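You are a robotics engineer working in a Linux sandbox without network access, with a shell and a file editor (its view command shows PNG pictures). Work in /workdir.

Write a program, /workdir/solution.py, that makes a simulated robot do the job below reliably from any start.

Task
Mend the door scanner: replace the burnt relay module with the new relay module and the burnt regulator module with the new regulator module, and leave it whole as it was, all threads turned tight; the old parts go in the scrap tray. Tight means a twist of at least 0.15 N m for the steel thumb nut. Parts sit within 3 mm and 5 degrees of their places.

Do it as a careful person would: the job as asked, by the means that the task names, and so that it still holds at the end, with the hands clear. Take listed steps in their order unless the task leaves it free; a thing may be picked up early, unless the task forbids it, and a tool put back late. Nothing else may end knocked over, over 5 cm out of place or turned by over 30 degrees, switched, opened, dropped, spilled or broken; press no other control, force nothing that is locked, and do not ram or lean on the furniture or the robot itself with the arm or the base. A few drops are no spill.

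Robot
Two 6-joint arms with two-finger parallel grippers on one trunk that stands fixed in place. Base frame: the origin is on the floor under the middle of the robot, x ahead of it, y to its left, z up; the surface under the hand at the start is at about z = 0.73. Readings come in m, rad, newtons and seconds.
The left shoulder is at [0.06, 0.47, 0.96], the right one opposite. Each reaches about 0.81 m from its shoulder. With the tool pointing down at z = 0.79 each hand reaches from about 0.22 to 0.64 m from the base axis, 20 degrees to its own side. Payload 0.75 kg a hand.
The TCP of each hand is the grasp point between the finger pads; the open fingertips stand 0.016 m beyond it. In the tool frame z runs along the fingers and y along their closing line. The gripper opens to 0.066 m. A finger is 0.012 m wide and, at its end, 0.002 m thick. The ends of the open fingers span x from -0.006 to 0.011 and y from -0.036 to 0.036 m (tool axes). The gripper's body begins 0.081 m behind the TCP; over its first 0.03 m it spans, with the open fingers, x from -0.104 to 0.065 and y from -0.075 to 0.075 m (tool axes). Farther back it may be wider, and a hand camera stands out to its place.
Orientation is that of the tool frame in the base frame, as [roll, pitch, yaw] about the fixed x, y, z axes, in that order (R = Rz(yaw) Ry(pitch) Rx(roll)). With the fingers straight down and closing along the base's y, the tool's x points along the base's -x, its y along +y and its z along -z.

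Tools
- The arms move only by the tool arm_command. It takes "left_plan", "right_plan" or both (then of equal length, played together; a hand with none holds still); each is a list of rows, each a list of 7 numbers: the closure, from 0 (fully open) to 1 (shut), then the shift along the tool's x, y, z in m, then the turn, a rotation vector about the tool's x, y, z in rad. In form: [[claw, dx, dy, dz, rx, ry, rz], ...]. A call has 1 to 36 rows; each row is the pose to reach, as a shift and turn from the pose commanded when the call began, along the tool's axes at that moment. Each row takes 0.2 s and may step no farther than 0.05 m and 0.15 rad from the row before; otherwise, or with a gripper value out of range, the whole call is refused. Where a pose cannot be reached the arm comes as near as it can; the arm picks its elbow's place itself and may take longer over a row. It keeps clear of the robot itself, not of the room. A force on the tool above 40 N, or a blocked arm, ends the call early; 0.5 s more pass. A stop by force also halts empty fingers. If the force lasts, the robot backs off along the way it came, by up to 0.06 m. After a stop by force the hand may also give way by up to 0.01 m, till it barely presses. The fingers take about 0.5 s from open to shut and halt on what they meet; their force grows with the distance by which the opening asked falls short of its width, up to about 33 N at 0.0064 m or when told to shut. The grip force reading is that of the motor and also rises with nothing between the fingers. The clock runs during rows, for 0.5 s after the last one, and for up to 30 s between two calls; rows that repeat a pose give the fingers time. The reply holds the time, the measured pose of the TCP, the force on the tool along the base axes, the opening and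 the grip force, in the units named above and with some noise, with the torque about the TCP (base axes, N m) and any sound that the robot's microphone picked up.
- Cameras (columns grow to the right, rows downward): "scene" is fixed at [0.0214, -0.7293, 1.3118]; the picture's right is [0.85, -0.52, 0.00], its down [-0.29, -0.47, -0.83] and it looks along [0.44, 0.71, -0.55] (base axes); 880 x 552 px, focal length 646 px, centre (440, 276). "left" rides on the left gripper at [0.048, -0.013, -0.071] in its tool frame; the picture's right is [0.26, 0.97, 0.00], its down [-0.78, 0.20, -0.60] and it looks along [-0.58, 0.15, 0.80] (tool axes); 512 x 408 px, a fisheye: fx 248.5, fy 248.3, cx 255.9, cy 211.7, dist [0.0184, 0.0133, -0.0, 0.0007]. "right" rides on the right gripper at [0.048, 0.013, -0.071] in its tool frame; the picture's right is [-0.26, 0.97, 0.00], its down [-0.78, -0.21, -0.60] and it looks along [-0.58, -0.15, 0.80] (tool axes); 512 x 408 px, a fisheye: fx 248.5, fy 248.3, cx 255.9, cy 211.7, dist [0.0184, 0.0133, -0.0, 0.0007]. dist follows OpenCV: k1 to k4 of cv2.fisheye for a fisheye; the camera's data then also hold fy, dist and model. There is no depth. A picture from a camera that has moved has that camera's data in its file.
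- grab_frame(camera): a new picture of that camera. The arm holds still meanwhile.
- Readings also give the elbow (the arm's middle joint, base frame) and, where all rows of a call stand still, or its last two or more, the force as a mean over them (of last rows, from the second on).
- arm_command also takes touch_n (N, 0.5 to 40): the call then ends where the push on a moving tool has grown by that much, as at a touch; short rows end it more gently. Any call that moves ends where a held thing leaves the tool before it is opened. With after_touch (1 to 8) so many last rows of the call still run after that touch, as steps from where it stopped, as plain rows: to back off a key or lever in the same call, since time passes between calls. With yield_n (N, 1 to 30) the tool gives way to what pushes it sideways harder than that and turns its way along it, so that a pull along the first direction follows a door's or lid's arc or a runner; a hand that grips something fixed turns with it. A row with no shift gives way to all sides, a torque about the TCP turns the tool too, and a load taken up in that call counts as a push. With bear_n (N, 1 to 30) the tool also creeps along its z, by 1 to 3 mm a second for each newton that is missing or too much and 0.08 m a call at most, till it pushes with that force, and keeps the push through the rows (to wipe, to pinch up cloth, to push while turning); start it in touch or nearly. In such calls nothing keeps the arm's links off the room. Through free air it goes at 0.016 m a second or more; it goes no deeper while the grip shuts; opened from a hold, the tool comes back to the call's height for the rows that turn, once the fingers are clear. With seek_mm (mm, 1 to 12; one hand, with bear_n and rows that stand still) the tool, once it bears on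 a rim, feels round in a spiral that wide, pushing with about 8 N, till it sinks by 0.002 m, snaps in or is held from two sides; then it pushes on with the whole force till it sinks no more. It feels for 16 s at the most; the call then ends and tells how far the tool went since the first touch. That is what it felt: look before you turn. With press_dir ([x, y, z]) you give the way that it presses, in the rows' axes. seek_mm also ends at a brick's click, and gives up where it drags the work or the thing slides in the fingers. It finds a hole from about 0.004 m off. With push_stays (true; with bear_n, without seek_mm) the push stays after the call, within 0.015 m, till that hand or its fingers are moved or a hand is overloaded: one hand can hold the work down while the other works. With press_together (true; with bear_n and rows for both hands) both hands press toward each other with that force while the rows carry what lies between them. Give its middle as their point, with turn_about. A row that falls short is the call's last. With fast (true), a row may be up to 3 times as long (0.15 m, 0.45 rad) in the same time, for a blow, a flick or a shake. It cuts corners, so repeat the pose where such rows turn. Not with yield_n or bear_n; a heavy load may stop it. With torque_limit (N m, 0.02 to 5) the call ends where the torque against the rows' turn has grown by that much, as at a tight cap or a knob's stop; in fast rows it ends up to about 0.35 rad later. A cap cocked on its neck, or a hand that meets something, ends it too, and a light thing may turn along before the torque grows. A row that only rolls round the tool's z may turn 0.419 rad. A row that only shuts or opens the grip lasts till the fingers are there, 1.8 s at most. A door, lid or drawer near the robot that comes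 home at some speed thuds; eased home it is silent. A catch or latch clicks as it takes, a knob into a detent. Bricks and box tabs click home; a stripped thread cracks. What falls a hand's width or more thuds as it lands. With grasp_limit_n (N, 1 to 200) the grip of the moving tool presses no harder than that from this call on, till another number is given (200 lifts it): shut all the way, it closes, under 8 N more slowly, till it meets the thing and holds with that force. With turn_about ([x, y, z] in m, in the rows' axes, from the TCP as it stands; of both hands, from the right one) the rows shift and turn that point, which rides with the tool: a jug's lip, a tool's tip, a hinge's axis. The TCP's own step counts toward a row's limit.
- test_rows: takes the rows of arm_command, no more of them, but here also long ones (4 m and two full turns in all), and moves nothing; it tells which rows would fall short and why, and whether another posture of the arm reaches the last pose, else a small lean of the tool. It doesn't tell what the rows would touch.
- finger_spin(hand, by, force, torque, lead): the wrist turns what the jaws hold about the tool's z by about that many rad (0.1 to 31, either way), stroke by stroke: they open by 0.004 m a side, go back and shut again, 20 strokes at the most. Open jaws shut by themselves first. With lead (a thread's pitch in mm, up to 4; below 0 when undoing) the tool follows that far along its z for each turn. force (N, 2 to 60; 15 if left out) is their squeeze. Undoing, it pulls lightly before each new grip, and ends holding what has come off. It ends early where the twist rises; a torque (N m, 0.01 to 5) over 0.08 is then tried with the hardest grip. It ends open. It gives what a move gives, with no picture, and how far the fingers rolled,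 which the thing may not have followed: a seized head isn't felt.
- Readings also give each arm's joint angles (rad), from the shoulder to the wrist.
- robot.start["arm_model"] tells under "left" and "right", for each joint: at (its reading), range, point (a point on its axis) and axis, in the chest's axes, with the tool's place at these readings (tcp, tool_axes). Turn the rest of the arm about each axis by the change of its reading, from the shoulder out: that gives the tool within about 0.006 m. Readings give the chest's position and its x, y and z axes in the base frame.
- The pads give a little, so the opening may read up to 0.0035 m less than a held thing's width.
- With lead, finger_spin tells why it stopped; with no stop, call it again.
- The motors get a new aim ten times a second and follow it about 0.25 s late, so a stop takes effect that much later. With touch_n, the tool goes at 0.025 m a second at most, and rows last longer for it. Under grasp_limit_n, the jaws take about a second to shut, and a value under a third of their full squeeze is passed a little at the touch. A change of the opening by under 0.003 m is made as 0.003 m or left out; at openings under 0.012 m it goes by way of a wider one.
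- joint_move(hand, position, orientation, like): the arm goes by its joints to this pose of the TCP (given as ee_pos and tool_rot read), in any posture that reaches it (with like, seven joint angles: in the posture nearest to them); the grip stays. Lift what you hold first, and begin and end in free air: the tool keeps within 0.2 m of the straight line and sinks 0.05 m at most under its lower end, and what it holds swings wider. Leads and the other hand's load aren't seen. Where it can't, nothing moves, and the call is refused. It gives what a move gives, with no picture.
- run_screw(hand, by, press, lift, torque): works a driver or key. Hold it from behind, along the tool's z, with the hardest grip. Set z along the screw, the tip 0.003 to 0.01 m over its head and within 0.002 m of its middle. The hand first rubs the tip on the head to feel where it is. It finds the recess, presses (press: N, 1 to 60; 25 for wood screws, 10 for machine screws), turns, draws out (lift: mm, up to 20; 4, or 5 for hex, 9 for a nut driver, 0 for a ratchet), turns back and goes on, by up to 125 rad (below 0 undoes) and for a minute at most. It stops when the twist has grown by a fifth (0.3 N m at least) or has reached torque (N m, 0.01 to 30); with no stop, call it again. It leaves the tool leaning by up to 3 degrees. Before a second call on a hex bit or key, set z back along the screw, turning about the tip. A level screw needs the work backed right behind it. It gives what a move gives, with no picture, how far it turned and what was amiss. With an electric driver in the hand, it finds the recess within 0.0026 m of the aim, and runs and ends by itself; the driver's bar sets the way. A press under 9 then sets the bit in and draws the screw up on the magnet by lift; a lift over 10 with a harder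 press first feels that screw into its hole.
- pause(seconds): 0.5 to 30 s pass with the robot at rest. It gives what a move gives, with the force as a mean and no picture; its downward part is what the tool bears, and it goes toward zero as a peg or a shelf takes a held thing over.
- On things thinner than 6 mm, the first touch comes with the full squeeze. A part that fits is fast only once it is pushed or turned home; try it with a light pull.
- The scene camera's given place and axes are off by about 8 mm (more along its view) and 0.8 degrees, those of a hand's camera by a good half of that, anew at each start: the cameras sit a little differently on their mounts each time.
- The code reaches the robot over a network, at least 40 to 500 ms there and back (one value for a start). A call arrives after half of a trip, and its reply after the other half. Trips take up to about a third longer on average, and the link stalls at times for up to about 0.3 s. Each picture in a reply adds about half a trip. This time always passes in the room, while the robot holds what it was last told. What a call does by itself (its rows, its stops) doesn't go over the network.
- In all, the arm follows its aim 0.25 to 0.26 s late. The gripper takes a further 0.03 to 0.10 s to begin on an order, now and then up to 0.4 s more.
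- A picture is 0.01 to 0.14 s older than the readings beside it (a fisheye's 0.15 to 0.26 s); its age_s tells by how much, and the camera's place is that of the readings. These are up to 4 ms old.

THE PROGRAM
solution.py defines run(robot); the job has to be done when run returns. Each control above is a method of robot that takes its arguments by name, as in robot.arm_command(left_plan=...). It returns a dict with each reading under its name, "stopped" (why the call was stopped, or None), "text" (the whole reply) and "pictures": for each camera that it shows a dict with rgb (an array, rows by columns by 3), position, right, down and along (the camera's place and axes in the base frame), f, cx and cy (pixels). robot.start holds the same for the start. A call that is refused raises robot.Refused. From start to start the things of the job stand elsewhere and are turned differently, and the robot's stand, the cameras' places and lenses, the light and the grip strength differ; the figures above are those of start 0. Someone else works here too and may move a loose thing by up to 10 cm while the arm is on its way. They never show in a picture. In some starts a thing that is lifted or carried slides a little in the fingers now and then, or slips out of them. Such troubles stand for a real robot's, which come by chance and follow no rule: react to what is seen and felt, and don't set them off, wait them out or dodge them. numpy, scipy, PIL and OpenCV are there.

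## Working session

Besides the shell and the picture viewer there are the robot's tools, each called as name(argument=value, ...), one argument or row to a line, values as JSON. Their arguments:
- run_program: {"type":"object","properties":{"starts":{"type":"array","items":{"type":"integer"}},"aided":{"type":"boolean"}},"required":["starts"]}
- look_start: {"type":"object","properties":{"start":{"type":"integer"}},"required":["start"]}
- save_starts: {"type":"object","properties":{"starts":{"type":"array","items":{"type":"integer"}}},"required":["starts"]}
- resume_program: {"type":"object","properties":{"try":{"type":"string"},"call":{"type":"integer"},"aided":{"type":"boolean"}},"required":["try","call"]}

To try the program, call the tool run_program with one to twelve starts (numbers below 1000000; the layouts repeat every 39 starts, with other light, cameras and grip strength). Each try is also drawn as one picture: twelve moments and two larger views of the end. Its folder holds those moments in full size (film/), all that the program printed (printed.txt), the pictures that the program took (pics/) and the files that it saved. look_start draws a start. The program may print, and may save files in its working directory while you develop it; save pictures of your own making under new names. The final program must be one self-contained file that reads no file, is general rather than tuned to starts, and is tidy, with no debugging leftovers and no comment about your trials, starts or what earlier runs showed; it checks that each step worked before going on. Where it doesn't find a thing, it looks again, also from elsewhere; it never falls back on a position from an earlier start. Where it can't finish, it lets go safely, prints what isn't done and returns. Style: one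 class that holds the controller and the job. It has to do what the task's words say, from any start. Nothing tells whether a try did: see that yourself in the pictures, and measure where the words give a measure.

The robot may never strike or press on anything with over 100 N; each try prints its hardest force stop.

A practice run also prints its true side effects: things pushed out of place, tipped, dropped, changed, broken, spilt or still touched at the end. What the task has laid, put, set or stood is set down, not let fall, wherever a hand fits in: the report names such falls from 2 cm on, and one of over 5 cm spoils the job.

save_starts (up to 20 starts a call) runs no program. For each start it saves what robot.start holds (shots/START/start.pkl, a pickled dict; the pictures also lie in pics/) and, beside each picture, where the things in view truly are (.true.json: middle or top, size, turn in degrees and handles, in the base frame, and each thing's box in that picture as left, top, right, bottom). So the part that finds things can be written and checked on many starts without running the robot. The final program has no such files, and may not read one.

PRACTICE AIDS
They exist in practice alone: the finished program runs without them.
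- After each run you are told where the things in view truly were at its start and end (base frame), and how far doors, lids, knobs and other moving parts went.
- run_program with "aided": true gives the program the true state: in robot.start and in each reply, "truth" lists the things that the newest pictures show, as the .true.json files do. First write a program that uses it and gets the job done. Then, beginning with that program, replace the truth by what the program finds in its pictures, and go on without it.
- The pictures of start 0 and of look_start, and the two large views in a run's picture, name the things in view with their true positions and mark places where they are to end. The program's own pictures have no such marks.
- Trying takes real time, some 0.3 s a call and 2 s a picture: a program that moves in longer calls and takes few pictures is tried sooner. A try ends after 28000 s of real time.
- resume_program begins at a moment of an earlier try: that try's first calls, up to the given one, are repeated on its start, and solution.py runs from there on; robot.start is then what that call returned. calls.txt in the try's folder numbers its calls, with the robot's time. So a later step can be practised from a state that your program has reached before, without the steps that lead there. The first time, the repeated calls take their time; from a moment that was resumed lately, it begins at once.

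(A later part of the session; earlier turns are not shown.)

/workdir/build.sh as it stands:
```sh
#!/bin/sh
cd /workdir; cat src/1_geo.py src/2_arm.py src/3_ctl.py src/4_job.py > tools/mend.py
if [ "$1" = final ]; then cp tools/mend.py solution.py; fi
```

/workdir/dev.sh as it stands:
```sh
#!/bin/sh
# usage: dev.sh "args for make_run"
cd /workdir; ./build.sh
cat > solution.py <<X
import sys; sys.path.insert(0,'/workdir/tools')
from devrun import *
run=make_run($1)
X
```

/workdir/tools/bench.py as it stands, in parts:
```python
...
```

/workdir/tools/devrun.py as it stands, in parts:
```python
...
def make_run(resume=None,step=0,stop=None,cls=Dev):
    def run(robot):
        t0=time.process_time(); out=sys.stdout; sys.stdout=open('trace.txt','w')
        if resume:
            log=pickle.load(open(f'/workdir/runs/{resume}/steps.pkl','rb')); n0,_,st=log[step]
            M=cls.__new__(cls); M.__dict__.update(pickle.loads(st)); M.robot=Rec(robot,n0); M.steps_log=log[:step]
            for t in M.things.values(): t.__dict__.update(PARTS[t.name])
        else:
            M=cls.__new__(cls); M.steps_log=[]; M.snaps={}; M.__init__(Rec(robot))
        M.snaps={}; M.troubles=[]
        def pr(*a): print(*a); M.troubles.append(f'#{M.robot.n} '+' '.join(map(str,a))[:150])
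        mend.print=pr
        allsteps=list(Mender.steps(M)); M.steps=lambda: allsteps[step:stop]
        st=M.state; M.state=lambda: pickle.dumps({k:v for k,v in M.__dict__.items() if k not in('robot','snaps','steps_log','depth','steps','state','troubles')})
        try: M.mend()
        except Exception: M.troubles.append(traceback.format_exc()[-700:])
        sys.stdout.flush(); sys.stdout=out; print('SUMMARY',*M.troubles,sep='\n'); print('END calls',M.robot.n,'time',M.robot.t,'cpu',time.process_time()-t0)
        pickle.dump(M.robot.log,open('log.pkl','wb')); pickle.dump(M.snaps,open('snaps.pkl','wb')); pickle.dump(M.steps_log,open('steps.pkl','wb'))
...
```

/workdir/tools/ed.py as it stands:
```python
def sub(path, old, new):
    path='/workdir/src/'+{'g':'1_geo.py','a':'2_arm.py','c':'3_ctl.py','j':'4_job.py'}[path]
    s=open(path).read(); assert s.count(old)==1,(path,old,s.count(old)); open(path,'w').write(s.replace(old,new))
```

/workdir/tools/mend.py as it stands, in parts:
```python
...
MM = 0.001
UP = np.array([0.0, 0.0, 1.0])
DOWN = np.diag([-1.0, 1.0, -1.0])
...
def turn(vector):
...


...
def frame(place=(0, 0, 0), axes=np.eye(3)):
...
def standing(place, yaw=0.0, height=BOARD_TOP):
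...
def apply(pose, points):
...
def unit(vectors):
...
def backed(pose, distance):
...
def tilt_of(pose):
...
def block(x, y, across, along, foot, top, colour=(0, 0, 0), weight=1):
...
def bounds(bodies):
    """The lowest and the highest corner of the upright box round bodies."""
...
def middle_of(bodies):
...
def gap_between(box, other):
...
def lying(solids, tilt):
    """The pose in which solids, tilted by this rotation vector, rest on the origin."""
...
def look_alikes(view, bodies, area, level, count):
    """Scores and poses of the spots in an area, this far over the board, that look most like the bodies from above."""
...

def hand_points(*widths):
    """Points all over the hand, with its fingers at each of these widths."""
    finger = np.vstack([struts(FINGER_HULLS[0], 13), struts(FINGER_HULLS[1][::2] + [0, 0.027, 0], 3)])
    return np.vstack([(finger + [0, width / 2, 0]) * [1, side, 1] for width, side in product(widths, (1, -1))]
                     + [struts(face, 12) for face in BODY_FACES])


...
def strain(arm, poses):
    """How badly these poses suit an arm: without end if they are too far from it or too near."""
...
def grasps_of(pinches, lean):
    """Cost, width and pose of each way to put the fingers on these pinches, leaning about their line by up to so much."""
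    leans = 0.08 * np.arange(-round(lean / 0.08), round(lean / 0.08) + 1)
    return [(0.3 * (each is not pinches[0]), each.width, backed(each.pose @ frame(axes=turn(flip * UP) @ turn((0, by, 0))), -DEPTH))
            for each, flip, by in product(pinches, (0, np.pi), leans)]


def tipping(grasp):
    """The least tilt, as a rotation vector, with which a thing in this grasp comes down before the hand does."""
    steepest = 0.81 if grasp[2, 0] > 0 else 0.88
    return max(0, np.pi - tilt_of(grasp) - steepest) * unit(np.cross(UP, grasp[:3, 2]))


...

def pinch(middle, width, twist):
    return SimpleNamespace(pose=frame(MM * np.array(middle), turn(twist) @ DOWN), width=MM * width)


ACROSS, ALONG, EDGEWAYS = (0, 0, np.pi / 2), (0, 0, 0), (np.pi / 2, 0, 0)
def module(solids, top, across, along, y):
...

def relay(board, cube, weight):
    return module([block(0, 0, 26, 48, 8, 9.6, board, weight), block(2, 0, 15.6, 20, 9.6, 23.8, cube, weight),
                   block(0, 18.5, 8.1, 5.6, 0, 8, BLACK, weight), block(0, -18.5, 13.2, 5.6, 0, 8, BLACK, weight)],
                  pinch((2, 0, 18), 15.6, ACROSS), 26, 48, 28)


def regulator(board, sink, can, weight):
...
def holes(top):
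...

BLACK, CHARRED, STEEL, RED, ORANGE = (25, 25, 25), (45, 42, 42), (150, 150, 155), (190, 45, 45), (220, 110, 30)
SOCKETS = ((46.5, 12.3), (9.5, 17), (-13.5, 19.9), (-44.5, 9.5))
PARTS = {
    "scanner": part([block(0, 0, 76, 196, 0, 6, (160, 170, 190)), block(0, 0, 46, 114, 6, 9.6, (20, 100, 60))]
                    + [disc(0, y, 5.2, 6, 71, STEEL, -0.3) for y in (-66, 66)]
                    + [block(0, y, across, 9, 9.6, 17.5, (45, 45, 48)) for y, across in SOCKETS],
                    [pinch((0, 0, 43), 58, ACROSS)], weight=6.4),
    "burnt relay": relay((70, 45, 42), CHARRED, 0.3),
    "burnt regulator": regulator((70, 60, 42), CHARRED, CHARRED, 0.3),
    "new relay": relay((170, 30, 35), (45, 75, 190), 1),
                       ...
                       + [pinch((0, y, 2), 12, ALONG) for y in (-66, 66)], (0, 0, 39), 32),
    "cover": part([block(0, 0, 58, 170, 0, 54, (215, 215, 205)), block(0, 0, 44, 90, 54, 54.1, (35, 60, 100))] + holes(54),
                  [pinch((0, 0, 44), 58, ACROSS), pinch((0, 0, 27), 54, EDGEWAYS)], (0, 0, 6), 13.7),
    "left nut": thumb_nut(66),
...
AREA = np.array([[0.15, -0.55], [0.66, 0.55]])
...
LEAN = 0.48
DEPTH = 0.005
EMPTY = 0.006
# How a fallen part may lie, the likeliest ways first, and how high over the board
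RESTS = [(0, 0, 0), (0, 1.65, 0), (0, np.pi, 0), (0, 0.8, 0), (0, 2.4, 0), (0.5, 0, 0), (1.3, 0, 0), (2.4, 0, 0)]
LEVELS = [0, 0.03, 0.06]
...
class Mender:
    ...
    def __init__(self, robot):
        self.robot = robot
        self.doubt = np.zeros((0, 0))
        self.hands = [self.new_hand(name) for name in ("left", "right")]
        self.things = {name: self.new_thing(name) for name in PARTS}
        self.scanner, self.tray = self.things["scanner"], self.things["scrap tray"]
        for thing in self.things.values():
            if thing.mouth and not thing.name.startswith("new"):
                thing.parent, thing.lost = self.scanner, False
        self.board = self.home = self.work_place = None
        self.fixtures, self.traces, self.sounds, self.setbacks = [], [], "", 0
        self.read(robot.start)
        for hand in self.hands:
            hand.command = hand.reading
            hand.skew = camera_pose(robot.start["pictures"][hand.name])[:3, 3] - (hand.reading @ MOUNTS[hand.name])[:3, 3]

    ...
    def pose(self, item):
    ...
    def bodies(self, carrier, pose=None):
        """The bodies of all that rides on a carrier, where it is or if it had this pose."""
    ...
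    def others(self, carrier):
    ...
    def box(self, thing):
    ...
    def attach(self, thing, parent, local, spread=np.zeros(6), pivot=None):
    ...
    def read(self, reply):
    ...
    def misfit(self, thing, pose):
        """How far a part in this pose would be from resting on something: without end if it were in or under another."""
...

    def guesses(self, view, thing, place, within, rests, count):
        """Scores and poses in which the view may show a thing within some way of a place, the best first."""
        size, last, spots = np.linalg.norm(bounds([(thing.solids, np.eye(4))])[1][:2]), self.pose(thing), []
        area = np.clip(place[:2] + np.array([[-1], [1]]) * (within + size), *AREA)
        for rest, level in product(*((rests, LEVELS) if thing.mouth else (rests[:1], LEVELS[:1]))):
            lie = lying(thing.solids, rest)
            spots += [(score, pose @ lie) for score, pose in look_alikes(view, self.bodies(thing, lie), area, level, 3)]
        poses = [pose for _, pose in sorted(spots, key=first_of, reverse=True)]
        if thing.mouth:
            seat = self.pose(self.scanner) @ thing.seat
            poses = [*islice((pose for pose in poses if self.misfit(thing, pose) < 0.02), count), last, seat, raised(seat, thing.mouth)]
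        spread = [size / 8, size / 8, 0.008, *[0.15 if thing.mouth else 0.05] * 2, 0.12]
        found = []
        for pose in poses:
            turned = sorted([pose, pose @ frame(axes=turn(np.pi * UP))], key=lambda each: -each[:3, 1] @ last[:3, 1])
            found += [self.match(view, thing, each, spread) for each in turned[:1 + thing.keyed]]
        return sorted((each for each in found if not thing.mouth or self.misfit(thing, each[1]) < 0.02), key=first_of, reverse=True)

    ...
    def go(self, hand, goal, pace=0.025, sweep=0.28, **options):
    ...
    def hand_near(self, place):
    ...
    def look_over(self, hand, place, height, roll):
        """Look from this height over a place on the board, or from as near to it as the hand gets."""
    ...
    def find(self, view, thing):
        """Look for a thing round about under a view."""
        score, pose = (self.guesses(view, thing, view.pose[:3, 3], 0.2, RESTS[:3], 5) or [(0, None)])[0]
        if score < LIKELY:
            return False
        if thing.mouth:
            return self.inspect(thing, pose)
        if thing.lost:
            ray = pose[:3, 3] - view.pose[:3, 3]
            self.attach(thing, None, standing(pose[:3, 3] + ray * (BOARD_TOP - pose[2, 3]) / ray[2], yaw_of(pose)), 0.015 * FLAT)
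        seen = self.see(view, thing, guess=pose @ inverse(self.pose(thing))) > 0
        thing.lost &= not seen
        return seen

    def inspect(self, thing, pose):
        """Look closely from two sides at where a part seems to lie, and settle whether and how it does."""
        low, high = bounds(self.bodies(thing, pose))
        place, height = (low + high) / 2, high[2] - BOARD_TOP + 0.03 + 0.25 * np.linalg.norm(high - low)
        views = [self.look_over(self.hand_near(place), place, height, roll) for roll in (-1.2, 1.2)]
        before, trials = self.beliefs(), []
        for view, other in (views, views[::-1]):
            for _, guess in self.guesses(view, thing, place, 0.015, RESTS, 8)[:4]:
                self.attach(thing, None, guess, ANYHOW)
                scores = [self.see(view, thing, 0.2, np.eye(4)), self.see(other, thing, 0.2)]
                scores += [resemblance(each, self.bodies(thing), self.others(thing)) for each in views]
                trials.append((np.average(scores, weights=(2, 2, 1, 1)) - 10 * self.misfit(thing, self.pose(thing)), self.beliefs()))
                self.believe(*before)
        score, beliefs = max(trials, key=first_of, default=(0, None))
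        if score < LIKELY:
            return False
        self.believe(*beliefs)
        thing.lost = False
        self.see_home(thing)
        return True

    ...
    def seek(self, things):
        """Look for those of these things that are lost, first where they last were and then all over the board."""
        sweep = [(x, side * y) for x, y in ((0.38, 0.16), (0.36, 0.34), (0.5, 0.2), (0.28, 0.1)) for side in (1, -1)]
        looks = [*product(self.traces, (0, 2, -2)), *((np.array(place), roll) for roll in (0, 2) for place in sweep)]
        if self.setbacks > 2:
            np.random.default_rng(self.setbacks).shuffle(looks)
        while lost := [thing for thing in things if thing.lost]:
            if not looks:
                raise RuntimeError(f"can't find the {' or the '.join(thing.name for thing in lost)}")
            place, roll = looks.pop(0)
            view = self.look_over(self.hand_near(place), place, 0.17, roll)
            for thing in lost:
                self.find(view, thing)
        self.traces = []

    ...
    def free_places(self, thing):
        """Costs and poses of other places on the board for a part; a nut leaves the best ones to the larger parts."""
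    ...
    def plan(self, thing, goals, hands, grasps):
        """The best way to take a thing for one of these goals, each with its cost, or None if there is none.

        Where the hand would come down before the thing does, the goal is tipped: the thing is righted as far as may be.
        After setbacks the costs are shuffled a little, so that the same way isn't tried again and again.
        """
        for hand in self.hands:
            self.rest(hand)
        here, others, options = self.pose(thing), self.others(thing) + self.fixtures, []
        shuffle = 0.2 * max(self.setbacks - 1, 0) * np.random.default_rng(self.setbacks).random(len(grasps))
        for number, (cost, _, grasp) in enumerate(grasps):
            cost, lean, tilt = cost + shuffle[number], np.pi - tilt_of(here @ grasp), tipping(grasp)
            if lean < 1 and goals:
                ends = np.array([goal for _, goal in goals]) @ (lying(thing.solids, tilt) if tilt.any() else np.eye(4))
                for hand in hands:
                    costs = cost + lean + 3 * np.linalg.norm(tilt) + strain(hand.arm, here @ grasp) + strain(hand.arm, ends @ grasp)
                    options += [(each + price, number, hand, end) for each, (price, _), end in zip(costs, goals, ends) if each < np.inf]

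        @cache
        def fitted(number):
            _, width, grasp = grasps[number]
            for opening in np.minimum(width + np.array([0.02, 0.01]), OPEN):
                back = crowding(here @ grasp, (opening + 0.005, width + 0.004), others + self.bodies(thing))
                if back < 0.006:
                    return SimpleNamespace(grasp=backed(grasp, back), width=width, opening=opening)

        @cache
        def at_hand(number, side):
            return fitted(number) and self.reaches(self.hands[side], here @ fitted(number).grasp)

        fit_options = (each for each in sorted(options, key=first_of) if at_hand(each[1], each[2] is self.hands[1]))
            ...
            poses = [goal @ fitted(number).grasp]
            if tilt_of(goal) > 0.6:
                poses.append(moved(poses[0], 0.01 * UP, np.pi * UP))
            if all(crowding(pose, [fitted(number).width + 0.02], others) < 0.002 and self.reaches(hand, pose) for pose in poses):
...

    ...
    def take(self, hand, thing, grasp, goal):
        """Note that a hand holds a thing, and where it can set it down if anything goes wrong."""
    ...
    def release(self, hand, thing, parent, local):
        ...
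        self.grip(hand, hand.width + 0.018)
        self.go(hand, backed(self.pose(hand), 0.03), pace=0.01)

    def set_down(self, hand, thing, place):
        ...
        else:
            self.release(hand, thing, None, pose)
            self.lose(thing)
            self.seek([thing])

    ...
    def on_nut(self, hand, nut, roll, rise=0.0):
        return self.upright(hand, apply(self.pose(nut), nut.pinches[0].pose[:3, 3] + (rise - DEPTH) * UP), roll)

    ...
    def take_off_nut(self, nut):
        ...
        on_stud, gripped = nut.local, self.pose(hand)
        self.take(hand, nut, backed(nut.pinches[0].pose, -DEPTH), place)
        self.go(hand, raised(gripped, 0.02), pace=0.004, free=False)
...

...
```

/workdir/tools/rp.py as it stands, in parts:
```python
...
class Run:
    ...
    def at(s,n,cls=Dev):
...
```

View /workdir/view/m1.png

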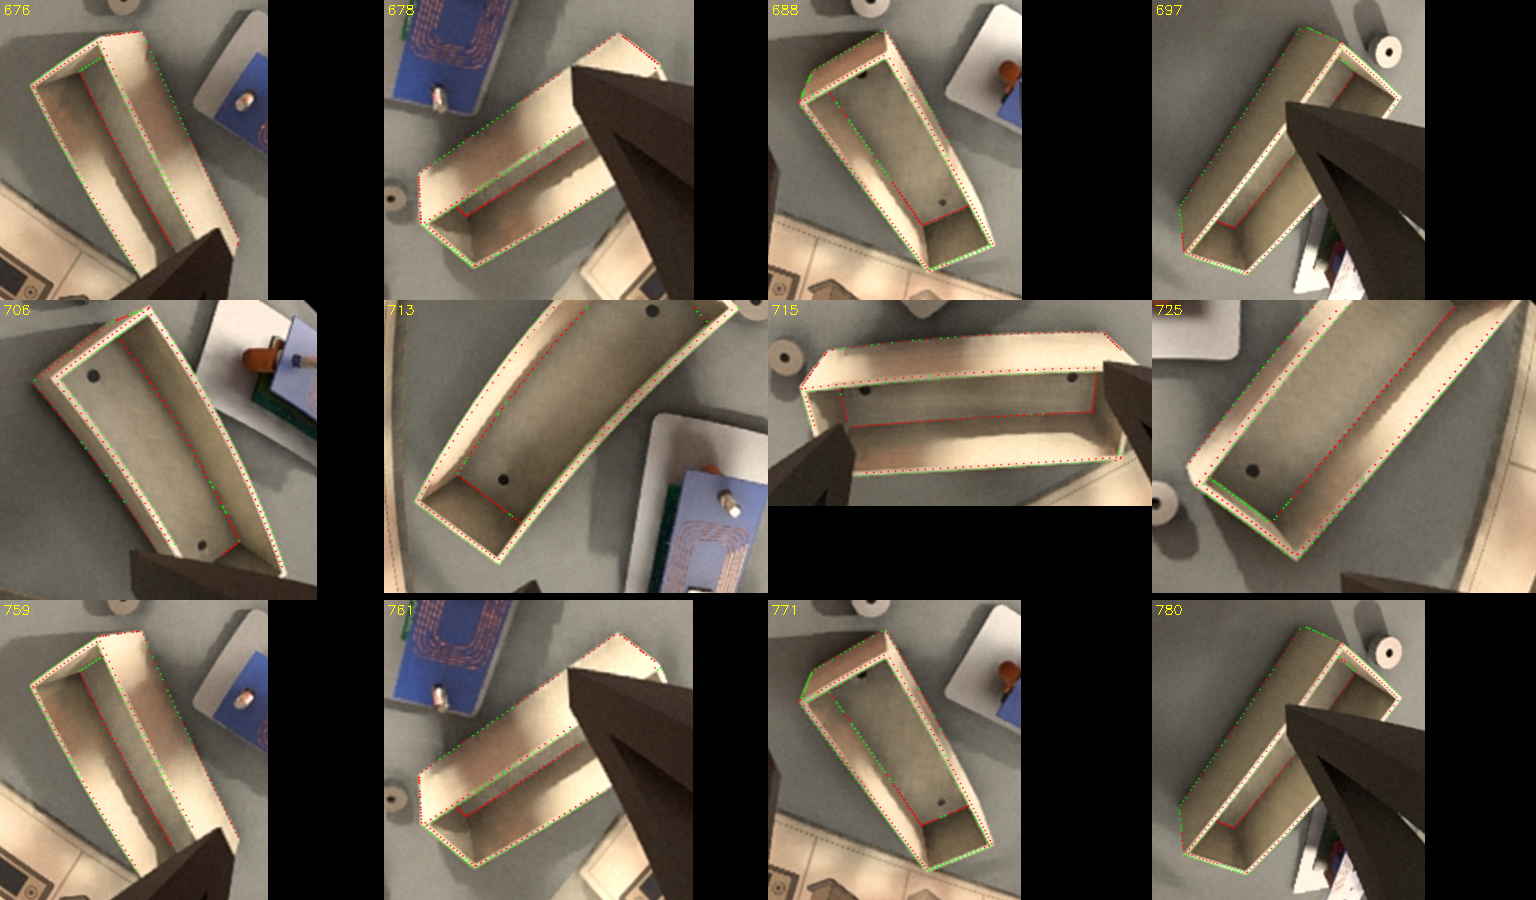

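```bash
cd /workdir && cat > /tmp/t.py <<'X'
from bench import *
np.set_printoptions(precision=2,suppress=True)
R=Run('038_start42'); 
W=(215,215,205)
top=[block(0, 0, 44, 90, 54, 54.1, (35, 60, 100))] + holes(54)
V={'solid':[block(0,0,58,170,0,54,W)]+top,
   'decal':[block(0,0,58,170,0,54,W),block(0,0,52,164,-0.1,0,(150,145,130),0)]+top,
   'decal2':[block(0,0,58,170,0,54,W),block(0,0,46,158,-0.1,0,(140,138,125),0)]+top}
for n in (676,678,688,697,706,713,715,725):
  M,v=R.at(n); t=M.things['cover']; M.say=lambda *a:None
  row=[]
  for k,S in V.items():
    t.solids=np.array(S,float); place=v.pose[:3,3]; size=0.09
    area=np.clip(place[:2]+np.array([[-1],[1]])*(0.2+size),*AREA); spots=[]
    for rest,level in product(RESTS[:3],LEVELS):
        lie=lying(t.solids,rest); spots+=[(s,p@lie) for s,p in look_alikes(v,M.bodies(t,lie),area,level,3)]
    spots=[x for x in sorted(spots,key=first_of,reverse=True) if M.misfit(t,x[1])<0.02]
    good=[(i,round(s,2),P(p)) for i,(s,p) in enumerate(spots) if np.linalg.norm(middle_of(M.bodies(t,p))[:2]-(0.458,-0.095))<0.025]
    g=M.guesses(v,t,place,0.2,RESTS[:3],5)
    print(n,k,'top',round(spots[0][0],2),len(spots),good[:2],'=>',round(g[0][0],2),P(g[0][1]))
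X
./py /tmp/t.py
```

```text
676 solid top 0.94 10 [] => 0.3 (350.9,-24.1,77.9|2.5,t3)
676 decal top 0.94 10 [(5, np.float32(0.62), '(456.9,-92.9,54.1|0.0,t180)')] => 0.3 (353.2,-20.2,75.4|3.2,t2)
676 decal2 top 0.94 10 [(2, np.float32(0.72), '(456.9,-92.9,54.1|0.0,t180)')] => 0.67 (458.9,-94.8,54.4|27.4,t179)
678 solid top 0.79 12 [] => 0.37 (222.3,-107.7,50.0|16.6,t172)
678 decal top 0.88 14 [] => 0.32 (351.5,-14.7,79.3|3.0,t9)
678 decal2 top 0.91 14 [(11, np.float32(0.54), '(441.9,-83.3,54.1|0.0,t180)')] => 0.31 (352.2,-14.7,79.5|3.1,t8)
688 solid top 0.72 6 [] => 0.31 (362.9,-20.0,-1.4|4.2,t6)
688 decal top 0.83 9 [(0, np.float32(0.83), '(456.9,-93.6,54.1|0.0,t180)')] => 0.63 (458.7,-95.2,54.8|-56.3,t180)
688 decal2 top 0.91 8 [(0, np.float32(0.91), '(456.9,-93.6,54.1|0.0,t180)')] => 0.66 (458.8,-95.2,54.7|-50.2,t180)
697 solid top 0.69 8 [] => 0.37 (376.6,130.4,88.0|132.2,t177)
697 decal top 0.66 9 [(2, np.float32(0.61), '(460.6,-93.8,54.1|0.0,t180)')] => 0.62 (459.0,-96.4,54.5|-25.1,t180)
697 decal2 top 0.66 9 [(0, np.float32(0.66), '(460.6,-101.3,54.1|0.0,t180)')] => 0.64 (459.0,-96.4,54.5|-13.5,t180)
706 solid top 0.69 8 [] => 0.29 (375.2,-14.9,0.3|0.9,t11)
706 decal top 0.69 8 [(1, np.float32(0.68), '(458.4,-104.1,54.1|0.0,t180)')] => 0.64 (458.8,-96.5,55.1|-37.4,t180)
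706 decal2 top 0.71 9 [(0, np.float32(0.71), '(458.4,-96.7,54.1|0.0,t180)')] => 0.64 (458.8,-96.5,55.1|-33.6,t180)
713 solid top 1.38 15 [] => 0.3 (280.8,216.0,46.2|-65.4,t171)
713 decal top 1.38 15 [(7, np.float32(0.62), '(456.9,-98.7,54.1|0.0,t180)')] => 0.26 (54.6,167.5,36.3|0.2,t92)
713 decal2 top 1.38 14 [(5, np.float32(0.67), '(456.9,-91.2,54.1|0.0,t180)')] => 0.26 (54.6,167.5,36.3|0.2,t92)
715 solid top 0.96 9 [] => 0.37 (361.2,-42.4,86.6|2.5,t6)
715 decal top 0.92 13 [(7, np.float32(0.62), '(449.4,-95.6,54.1|0.0,t180)')] => 0.37 (361.2,-42.2,86.8|2.6,t6)
715 decal2 top 0.92 13 [(2, np.float32(0.72), '(449.4,-95.6,54.1|0.0,t180)')] => 0.53 (458.4,-95.5,54.4|25.3,t180)
725 solid top 0.87 12 [(8, np.float32(0.64), '(480.4,-104.6,33.2|150.0,t95)')] => 0.39 (558.7,-105.6,52.5|0.7,t173)
725 decal top 0.76 12 [] => 0.44 (523.9,-106.2,31.5|-0.7,t95)
725 decal2 top 0.76 12 [(5, np.float32(0.71), '(456.9,-91.3,54.1|0.0,t180)')] => 0.42 (524.0,-106.1,31.4|-0.9,t95)
```

```bash
cd /workdir && cat > /tmp/e.py <<'X'
from ed import sub
# pinches carry their own depth
sub('a','''    return [(0.3 * (each is not pinches[0]), each.width, backed(each.pose @ frame(axes=turn(flip * UP) @ turn((0, by, 0))), -DEPTH))
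            for each, flip, by in product(pinches, (0, np.pi), leans)]


def tipping(grasp):
    """The least tilt, as a rotation vector, with which a thing in this grasp comes down before the hand does."""
    steepest = 0.81 if grasp[2, 0] > 0 else 0.88
    return max(0, np.pi - tilt_of(grasp) - steepest) * unit(np.cross(UP, grasp[:3, 2]))
''','''    return [(0.3 * (each is not pinches[0]), each.width, each.pose @ frame(axes=turn(flip * UP) @ turn((0, by, 0))) @ each.depth)
            for each, flip, by in product(pinches, (0, np.pi), leans)]


@cache
def landings(name):
    """Costs and poses in which a part can be let go, upright first: the more tilted and the taller, the worse."""
    solids = PARTS[name]["solids"]
    tilts = product(np.arange(0.08, 2.5, 0.08), np.arange(8) * np.pi / 4)
    poses = np.array([np.eye(4)] + [lying(solids, turn(yaw * UP) @ (tilt, 0, 0)) for tilt, yaw in tilts])
    heights = np.array([bounds([(solids, pose)])[1][2] for pose in poses])
    return 3 * np.arccos(poses[:, 2, 2]) + 40 * np.maximum(heights - heights[0], 0), poses


def landing(name, width, grasp):
    """Cost and pose of the best way for a part in this grasp to come down on the board before the hand does."""
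    costs, poses = landings(name)
    heights = (poses @ grasp)[:, 2]
    clear = (heights[:, :3] @ hand_points(width + 0.02).T).min(1) + heights[:, 3] > -0.0005
    costs = np.where(clear & (heights[:, 2] < -np.cos(STEEPEST)), costs, np.inf)
    return costs.min(), poses[costs.argmin()]
''')
sub('a','''def hand_points(*widths):''','''@cache
def hand_points(*widths):''')
sub('a','''def pinch(middle, width, twist):
    return SimpleNamespace(pose=frame(MM * np.array(middle), turn(twist) @ DOWN), width=MM * width)
''','''def pinch(middle, width, twist, depth=5):
    return SimpleNamespace(pose=frame(MM * np.array(middle), turn(twist) @ DOWN), width=MM * width, depth=frame(MM * depth * UP))
''')
sub('a','''def relay(board, cube, weight):
    return module([block(0, 0, 26, 48, 8, 9.6, board, weight), block(2, 0, 15.6, 20, 9.6, 23.8, cube, weight),
                   block(0, 18.5, 8.1, 5.6, 0, 8, BLACK, weight), block(0, -18.5, 13.2, 5.6, 0, 8, BLACK, weight)],''','''def relay(board, cube, weight, *stains):
    return module([block(0, 0, 26, 48, 8, 9.6, board, weight), block(2, 0, 15.6, 20, 9.6, 23.8, cube, weight), *stains,
                   block(0, 18.5, 8.1, 5.6, 0, 8, BLACK, weight), block(0, -18.5, 13.2, 5.6, 0, 8, BLACK, weight)],''')
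sub('a','(25, 25, 25), (45, 42, 42), (150','(25, 25, 25), (60, 58, 58), (150')
sub('a','''relay((70, 45, 42), CHARRED, 0.3),''','''relay((100, 75, 72), CHARRED, 0.3, block(1, 0, 22, 32, 9.6, 9.7, CHARRED, 0)),''')
sub('a','''regulator((70, 60, 42), CHARRED, CHARRED, 0.3),''','''regulator((85, 75, 55), (35, 35, 35), CHARRED, 0.3),''')
sub('a','''block(0, 0, 44, 90, 54, 54.1, (35, 60, 100))] + holes(54),
                  [pinch((0, 0, 44), 58, ACROSS), pinch((0, 0, 27), 54, EDGEWAYS)], (0, 0, 6), 13.7),''','''block(0, 0, 44, 90, 54, 54.1, (35, 60, 100)),
                   block(0, 0, 46, 158, -0.1, 0, (140, 138, 125), 0)] + holes(54),
                  [pinch((0, 0, 27), 58, ACROSS, -12), pinch((0, 0, 27), 54, EDGEWAYS, -14)], (0, 0, 6), 13.7),''')
sub('a','''DEPTH = 0.005
''','''STEEPEST = 1.15
''')
sub('j','''            cost, lean, tilt = cost + shuffle[number], np.pi - tilt_of(here @ grasp), tipping(grasp)
            if lean < 1 and goals:
                ends = np.array([goal for _, goal in goals]) @ (lying(thing.solids, tilt) if tilt.any() else np.eye(4))
                for hand in hands:
                    costs = cost + lean + 3 * np.linalg.norm(tilt) + strain(hand.arm, here @ grasp) + strain(hand.arm, ends @ grasp)
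''','''            lean = np.pi - tilt_of(here @ grasp)
            if lean < 1 and goals:
                drawback, lie = landing(thing.name, width, grasp)
                ends = np.array([goal for _, goal in goals]) @ lie
                cost += lean + drawback + 0.2 * max(self.setbacks - 1, 0) * self.random.random()
                for hand in hands:
                    costs = cost + strain(hand.arm, here @ grasp) + strain(hand.arm, ends @ grasp)
''')
sub('j','''        shuffle = 0.2 * max(self.setbacks - 1, 0) * np.random.default_rng(self.setbacks).random(len(grasps))
        for number, (cost, _, grasp) in enumerate(grasps):''','''        for number, (cost, width, grasp) in enumerate(grasps):''')
sub('j','''            if tilt_of(goal) > 0.6:
''','''            if tilt_of(goal) > 0.6 and abs(poses[0][2, 1]) < 0.5:
''')
sub('j','np.random.default_rng(self.setbacks).shuffle(looks)','self.random.shuffle(looks)')
sub('c','''        self.fixtures, self.traces, self.sounds, self.setbacks = [], [], "", 0
''','''        self.fixtures, self.traces, self.sounds, self.setbacks = [], [], "", 0
        self.random = np.random.default_rng(0)
''')
sub('j','''        views = [self.look_over(self.hand_near(place), place, height, roll) for roll in (-1.2, 1.2)]''','''        rolls = self.random.uniform(-1, 1) + np.array([-1.2, 1.2])
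        views = [self.look_over(self.hand_near(place), place, height, roll) for roll in rolls]''')
sub('j','RESTS[:3], 5)','RESTS[:3])')
sub('j','RESTS, 8)','RESTS)')
sub('c','within, rests, count):','within, rests):')
sub('c','< 0.02), count), last','< 0.02), 8), last')
sub('j','''apply(self.pose(nut), nut.pinches[0].pose[:3, 3] + (rise - DEPTH) * UP), roll)''','''apply(self.pose(nut), nut.grasp[:3, 3] + rise * UP), roll)''')
sub('j','''backed(nut.pinches[0].pose, -DEPTH), place)''','''nut.grasp, place)''')
sub('j','''        self.go(hand, backed(self.pose(hand), 0.03), pace=0.01)
''','''        self.go(hand, backed(self.pose(hand), 0.035), pace=0.01)
''')
sub('j','''            self.release(hand, thing, None, pose)
''','''            self.release(hand, thing, None, pose)
            self.rest(hand)
''')
X
./py /tmp/e.py; grep -n "DEPTH\|\.grasp\b" src/*.py | cut -c1-170
```

```text
src/4_job.py:200:            return fitted(number) and self.reaches(self.hands[side], here @ fitted(number).grasp)
src/4_job.py:204:            poses = [goal @ fitted(number).grasp]
src/4_job.py:216:        self.travel(hand, backed(self.pose(thing) @ plan.grasp, 0.05))
src/4_job.py:218:        self.go(hand, backed(self.pose(thing) @ plan.grasp, 0.025))
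src/4_job.py:220:        self.settle(hand, backed(self.pose(thing) @ plan.grasp, 0.003), near=0.001)
src/4_job.py:221:        self.settle(hand, self.pose(thing) @ plan.grasp)
src/4_job.py:235:        self.take(plan.hand, thing, plan.grasp, plan.goal)
src/4_job.py:379:        return self.upright(hand, apply(self.pose(nut), nut.grasp[:3, 3] + rise * UP), roll)
src/4_job.py:425:        self.take(hand, nut, nut.grasp, place)
```

```bash
cd /workdir && cat > /tmp/e.py <<'X'
from ed import sub
sub('j','nut.grasp[:3, 3] + rise * UP','NUT_GRASP[:3, 3] + rise * UP')
sub('j','self.take(hand, nut, nut.grasp, place)','self.take(hand, nut, NUT_GRASP, place)')
sub('a','''PITCH = 1 * MM
''','''NUT_GRASP = frame((0, 0, 4 * MM), DOWN)
PITCH = 1 * MM
''')
X
./py /tmp/e.py; ./build.sh; cat > tools/plantest.py <<'X'
from bench import *
import time
R=Run(sys.argv[1]); n=int(sys.argv[2]); name=sys.argv[3]
rng=np.random.default_rng(1)
for rest in eval(sys.argv[4]):
  for k in range(int(sys.argv[5])):
    M,v=R.at(min(R.files,key=lambda m:abs(m-n))); M.random=rng; M.rest=lambda h:None; M.setbacks=1
    M.robot.test_rows=lambda **k:{'text':''}
    t=M.things[name]; t.lost=False
    for _ in range(500):
        pose=standing((rng.uniform(0.3,0.55),rng.uniform(-0.3,0.3)),rng.uniform(-3.14,3.14))@lying(t.solids,rest)
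        M.attach(t,None,pose)
        if M.misfit(t,pose)<0.002 and min(gap_between(M.box(t),bounds([b])) for b in M.others(t))>-0.01: break
    print(rest,P(pose),end=' '); M.plan(t,M.free_places(t),M.hands,grasps_of(t.pinches,np.pi))
X
./py tools/plantest.py 038_start42 676 cover "[(0,np.pi/2,0),(0,np.pi,0),(np.pi/2,0,0),(0,0,0)]" 5
```

```text
(0, 1.5707963267948966, 0) (444.6,291.6,29.0|-128.0,t90) #676 plan cover 50 goals 0.5s left w54 o66 grasp[-13.7  -2.9  27. ] at(425.7,272.1,42.7|-38.0,t168) goal(489.7,169.0,13.4|0.0,t28) hand(490.1,166.1,43.7|-70.2,t117)
(0, 1.5707963267948966, 0) (524.1,-171.9,29.0|-150.6,t90) #676 plan cover 50 goals 0.2s right w54 o66 grasp[-13.9   1.5  27. ] at(501.4,-186.5,42.9|-60.6,t174) goal(491.8,-161.0,13.4|0.0,t28) hand(491.9,-159.5,43.8|-100.3,t117)
(0, 1.5707963267948966, 0) (463.0,-182.9,29.0|178.5,t90) #676 plan cover 50 goals 0.2s right w54 o66 grasp[-13.9   1.5  27. ] at(435.9,-183.7,42.9|-91.5,t174) goal(491.8,-161.0,13.4|0.0,t28) hand(491.9,-159.5,43.8|-100.3,t117)
(0, 1.5707963267948966, 0) (537.0,-70.3,29.0|170.8,t90) #676 plan cover 50 goals 0.1s right w54 o66 grasp[-13.8   2.6  27. ] at(509.9,-68.6,42.8|-99.2,t169) goal(491.8,-161.0,13.4|0.0,t28) hand(492.1,-158.4,43.7|-107.8,t117)
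(0, 1.5707963267948966, 0) (511.0,-209.1,29.0|3.7,t90) #676 plan cover 50 goals 0.1s right w54 o66 grasp[-13.9   1.5  27. ] at(537.9,-205.9,42.9|93.7,t174) goal(491.8,-161.0,13.4|0.0,t28) hand(491.9,-159.5,43.8|-100.3,t117)
(0, 3.141592653589793, 0) (496.7,249.2,54.1|0.0,t180) #676 plan cover 50 goals 0.0s left w58 o66 grasp[-0.  -0.3 15. ] at(496.9,249.1,39.1|-28.7,t179) goal(473.2,119.0,51.6|0.0,t119) hand(486.3,118.8,44.3|92.1,t119)
(0, 3.141592653589793, 0) (506.9,187.6,54.1|0.0,t180) #676 plan cover 50 goals 0.0s left w58 o66 grasp[-0.  -0.3 15. ] at(507.0,187.9,39.1|62.6,t179) goal(473.2,119.0,51.6|0.0,t119) hand(486.3,118.8,44.3|92.1,t119)
(0, 3.141592653589793, 0) (481.6,220.8,54.1|0.0,t180) #676 plan cover 50 goals 0.0s left w58 o66 grasp[-0.  -0.3 15. ] at(481.5,221.1,39.1|107.9,t179) goal(473.2,119.0,51.6|0.0,t119) hand(486.3,118.8,44.3|92.1,t119)
(0, 3.141592653589793, 0) (456.7,181.7,54.1|0.0,t180) #676 plan cover 50 goals 0.0s left w58 o66 grasp[-0.  -0.3 15. ] at(456.8,181.9,39.1|49.7,t179) goal(473.2,119.0,51.6|0.0,t119) hand(486.3,118.8,44.3|92.1,t119)
(0, 3.141592653589793, 0) (506.6,261.2,54.1|0.0,t180) #676 plan cover 50 goals 0.0s left w58 o66 grasp[-0.  -0.3 15. ] at(506.8,261.4,39.1|54.6,t179) goal(473.2,119.0,51.6|0.0,t119) hand(486.3,118.8,44.3|92.1,t119)
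(1.5707963267948966, 0, 0) (480.3,-87.8,85.0|68.1,t90) #676 plan cover 50 goals 0.1s right w54 o66 grasp[-11.    8.7  27. ] at(501.2,-108.0,93.7|68.1,t128) goal(498.8,-281.1,15.4|0.0,t32) hand(503.9,-272.4,44.1|-154.3,t115)
(1.5707963267948966, 0, 0) (562.0,250.2,85.0|-149.8,t90) #676 plan cover 50 goals 0.1s left w58 o66 grasp[ 0.  13.3 33.4] at(545.2,279.1,98.3|120.2,t154) goal(496.8,119.0,0.0|0.0,t0) hand(496.8,132.3,33.4|-90.0,t116)
(1.5707963267948966, 0, 0) (414.7,-278.3,85.0|156.0,t90) #676 plan cover 50 goals 0.1s right w58 o66 grasp[ 0.  13.3 33.4] at(428.3,-247.8,98.3|66.0,t154) goal(472.9,-310.8,0.0|0.0,t0) hand(472.9,-297.5,33.4|-90.0,t116)
(1.5707963267948966, 0, 0) (521.8,-234.3,85.0|-102.2,t90) #676 plan cover 50 goals 0.0s right w58 o66 grasp[ 0.  13.3 33.4] at(489.1,-227.3,98.3|167.8,t154) goal(472.9,-310.8,0.0|0.0,t0) hand(472.9,-297.5,33.4|-90.0,t116)
(1.5707963267948966, 0, 0) (441.1,321.4,85.0|36.4,t90) #676 plan cover 50 goals 0.1s left w58 o66 grasp[ 0.  13.3 33.4] at(460.9,294.5,98.3|-53.6,t154) goal(496.8,119.0,0.0|0.0,t0) hand(496.8,132.3,33.4|-90.0,t116)
(0, 0, 0) (507.1,96.2,0.0|-33.1,t0) #676 plan cover 50 goals 0.0s left w58 o66 grasp[ 0.  1. 39.] at(507.6,97.1,39.0|56.9,t175) goal(502.2,169.0,0.0|0.0,t0) hand(502.2,169.9,39.0|90.0,t175)
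(0, 0, 0) (536.0,-158.1,0.0|-6.3,t0) #676 plan cover 50 goals 0.0s right w58 o66 grasp[ 0.  0. 39.] at(536.0,-158.1,39.0|0.0,t180) goal(494.7,-111.0,0.0|0.0,t0) hand(494.7,-111.0,39.0|0.0,t180)
(0, 0, 0) (518.3,-44.5,0.0|-172.8,t0) #676 plan cover 50 goals 0.0s right w58 o66 grasp[ 0.   4.7 38.1] at(518.9,-49.1,38.1|-82.8,t157) goal(503.8,-211.0,0.0|0.0,t0) hand(503.8,-206.4,38.1|90.0,t157)
(0, 0, 0) (471.6,219.2,0.0|129.1,t0) #676 plan cover 50 goals 0.0s left w58 o66 grasp[ 0.  0. 39.] at(471.6,219.2,39.0|0.0,t180) goal(496.8,119.0,0.0|0.0,t0) hand(496.8,119.0,39.0|0.0,t180)
(0, 0, 0) (444.6,-249.5,0.0|-14.5,t0) #676 plan cover 50 goals 0.0s right w58 o66 grasp[ 0.  0. 39.] at(444.6,-249.5,39.0|0.0,t180) goal(494.7,-111.0,0.0|0.0,t0) hand(494.7,-111.0,39.0|0.0,t180)
```

```bash
cd /workdir && python - <<'X'
import re
s=open('tools/devrun.py').read()
s=s.replace("M.steps_log=log[:step]\n","M.steps_log=log[:step]; M.__dict__.setdefault('random',np.random.default_rng(0))\n")
open('tools/devrun.py','w').write(s)
X
for r in 42 55 57 58; do echo == $r; grep -E "INJECT|STEP" runs/038_start$r/trace.txt | grep -B1 INJECT | cut -c1-110; done; ./dev.sh "resume='038_start42', step=16, stop=17, cls=Dropper"
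```

```text
== 42
#458 ===== STEP 11 scrap ['burnt regulator', -0.033] t=947
#486   INJECT drop burnt regulator at (368.5,-28.3,77.8|2.8,t0) row 2 of 8
--
#645 ===== STEP 15 put_on ['cover'] t=1264
#663   INJECT drop cover at (491.7,-110.0,76.9|-0.4,t1) row 5 of 11
== 55
#690 ===== STEP 12 plug_in ['new regulator'] t=1149
#705   INJECT drop new regulator at (383.1,348.0,84.1|-50.0,t0) row 6 of 9
--
#854 ===== STEP 14 put_on ['coil board'] t=1413
#875   INJECT drop coil board at (490.2,-116.0,78.5|0.1,t1) row 5 of 9
#1087 ===== STEP 15 put_on ['cover'] t=1724
#1108   INJECT drop cover at (502.8,128.6,83.0|0.5,t1) row 3 of 11
== 57
#280 ===== STEP 5 take_off_nut ['right nut'] t=459
#351   INJECT drop right nut at (374.9,-65.6,86.2|52.2,t0) row 4 of 11
--
#445 ===== STEP 9 scrap ['burnt relay', 0.033] t=763
#478   INJECT drop burnt relay at (373.2,29.9,84.2|0.9,t0) row 8 of 13
== 58
#561 ===== STEP 13 put_on ['clamp'] t=927
#579   INJECT drop clamp at (321.9,338.3,82.2|1.3,t1) row 1 of 8
--
#707 ===== STEP 15 put_on ['cover'] t=1118
#730   INJECT drop cover at (496.5,109.2,84.3|-0.2,t1) row 8 of 11
```

```bash
cd /workdir && ./dev.sh "resume='038_start42', step=15, stop=16, cls=Dropper"
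```

```text
(no output)
```

resume_program(
  try="038_start42",
  call=645,
  aided=true,
)

```text
start 42: the program ran to its end; ended at 1736 s after 310 calls; force stops 0; side effects: door plate was pushed out of place; picture: runs/040_start42/film.png
truly, at the start (base frame, m): scanner cover middle [0.419, -0.015, 0.774], turned -90.0 degrees; new relay module middle [0.419, 0.154, 0.753], turned 164.0 degrees; new regulator module middle [0.27, 0.307, 0.753], turned -100.0 degrees; steel thumb nut middle [0.418, 0.051, 0.808], turned -90.0 degrees; steel thumb nut middle [0.419, -0.081, 0.808], turned -90.0 degrees; door scrap top [0.329, -0.315, 0.745], turned -90.0 degrees; scanner back plate middle [0.419, -0.015, 0.776], turned -90.0 degrees; grey project board middle [0.406, -0.015, 0.735], turned -90.0 degrees; scrap tray middle [0.329, -0.315, 0.755], turned -90.0 degrees; leaflet middle [0.676, -0.015, 0.863], turned -90.0 degrees
truly, at the end (base frame, m): coil board middle [0.363, -0.002, 0.787], turned -87.0 degrees; scanner cover middle [0.363, -0.002, 0.774], turned -87.0 degrees; steel thumb nut middle [0.335, 0.17, 0.748], turned 166.0 degrees; steel thumb nut middle [0.373, -0.17, 0.748], turned 146.0 degrees; burnt relay module middle [0.33, -0.281, 0.757], turned -91.0 degrees; burnt regulator module middle [0.331, -0.345, 0.757], turned -179.0 degrees; door scrap top [0.33, -0.315, 0.745], turned -90.0 degrees; scrap tray middle [0.33, -0.315, 0.755], turned -90.0 degrees; scanner back plate middle [0.363, -0.001, 0.776], turned -87.0 degrees; grey project board middle [0.406, -0.015, 0.735], turned -90.0 degrees
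SUMMARY
#665 Trouble: the cover was DROPPED
#754 Trouble: something is in the way of the left hand
#901 Trouble: the cover doesn't go on
#955 The scanner is mended.
END calls 955 time 1736.0 cpu 51.218617079
```

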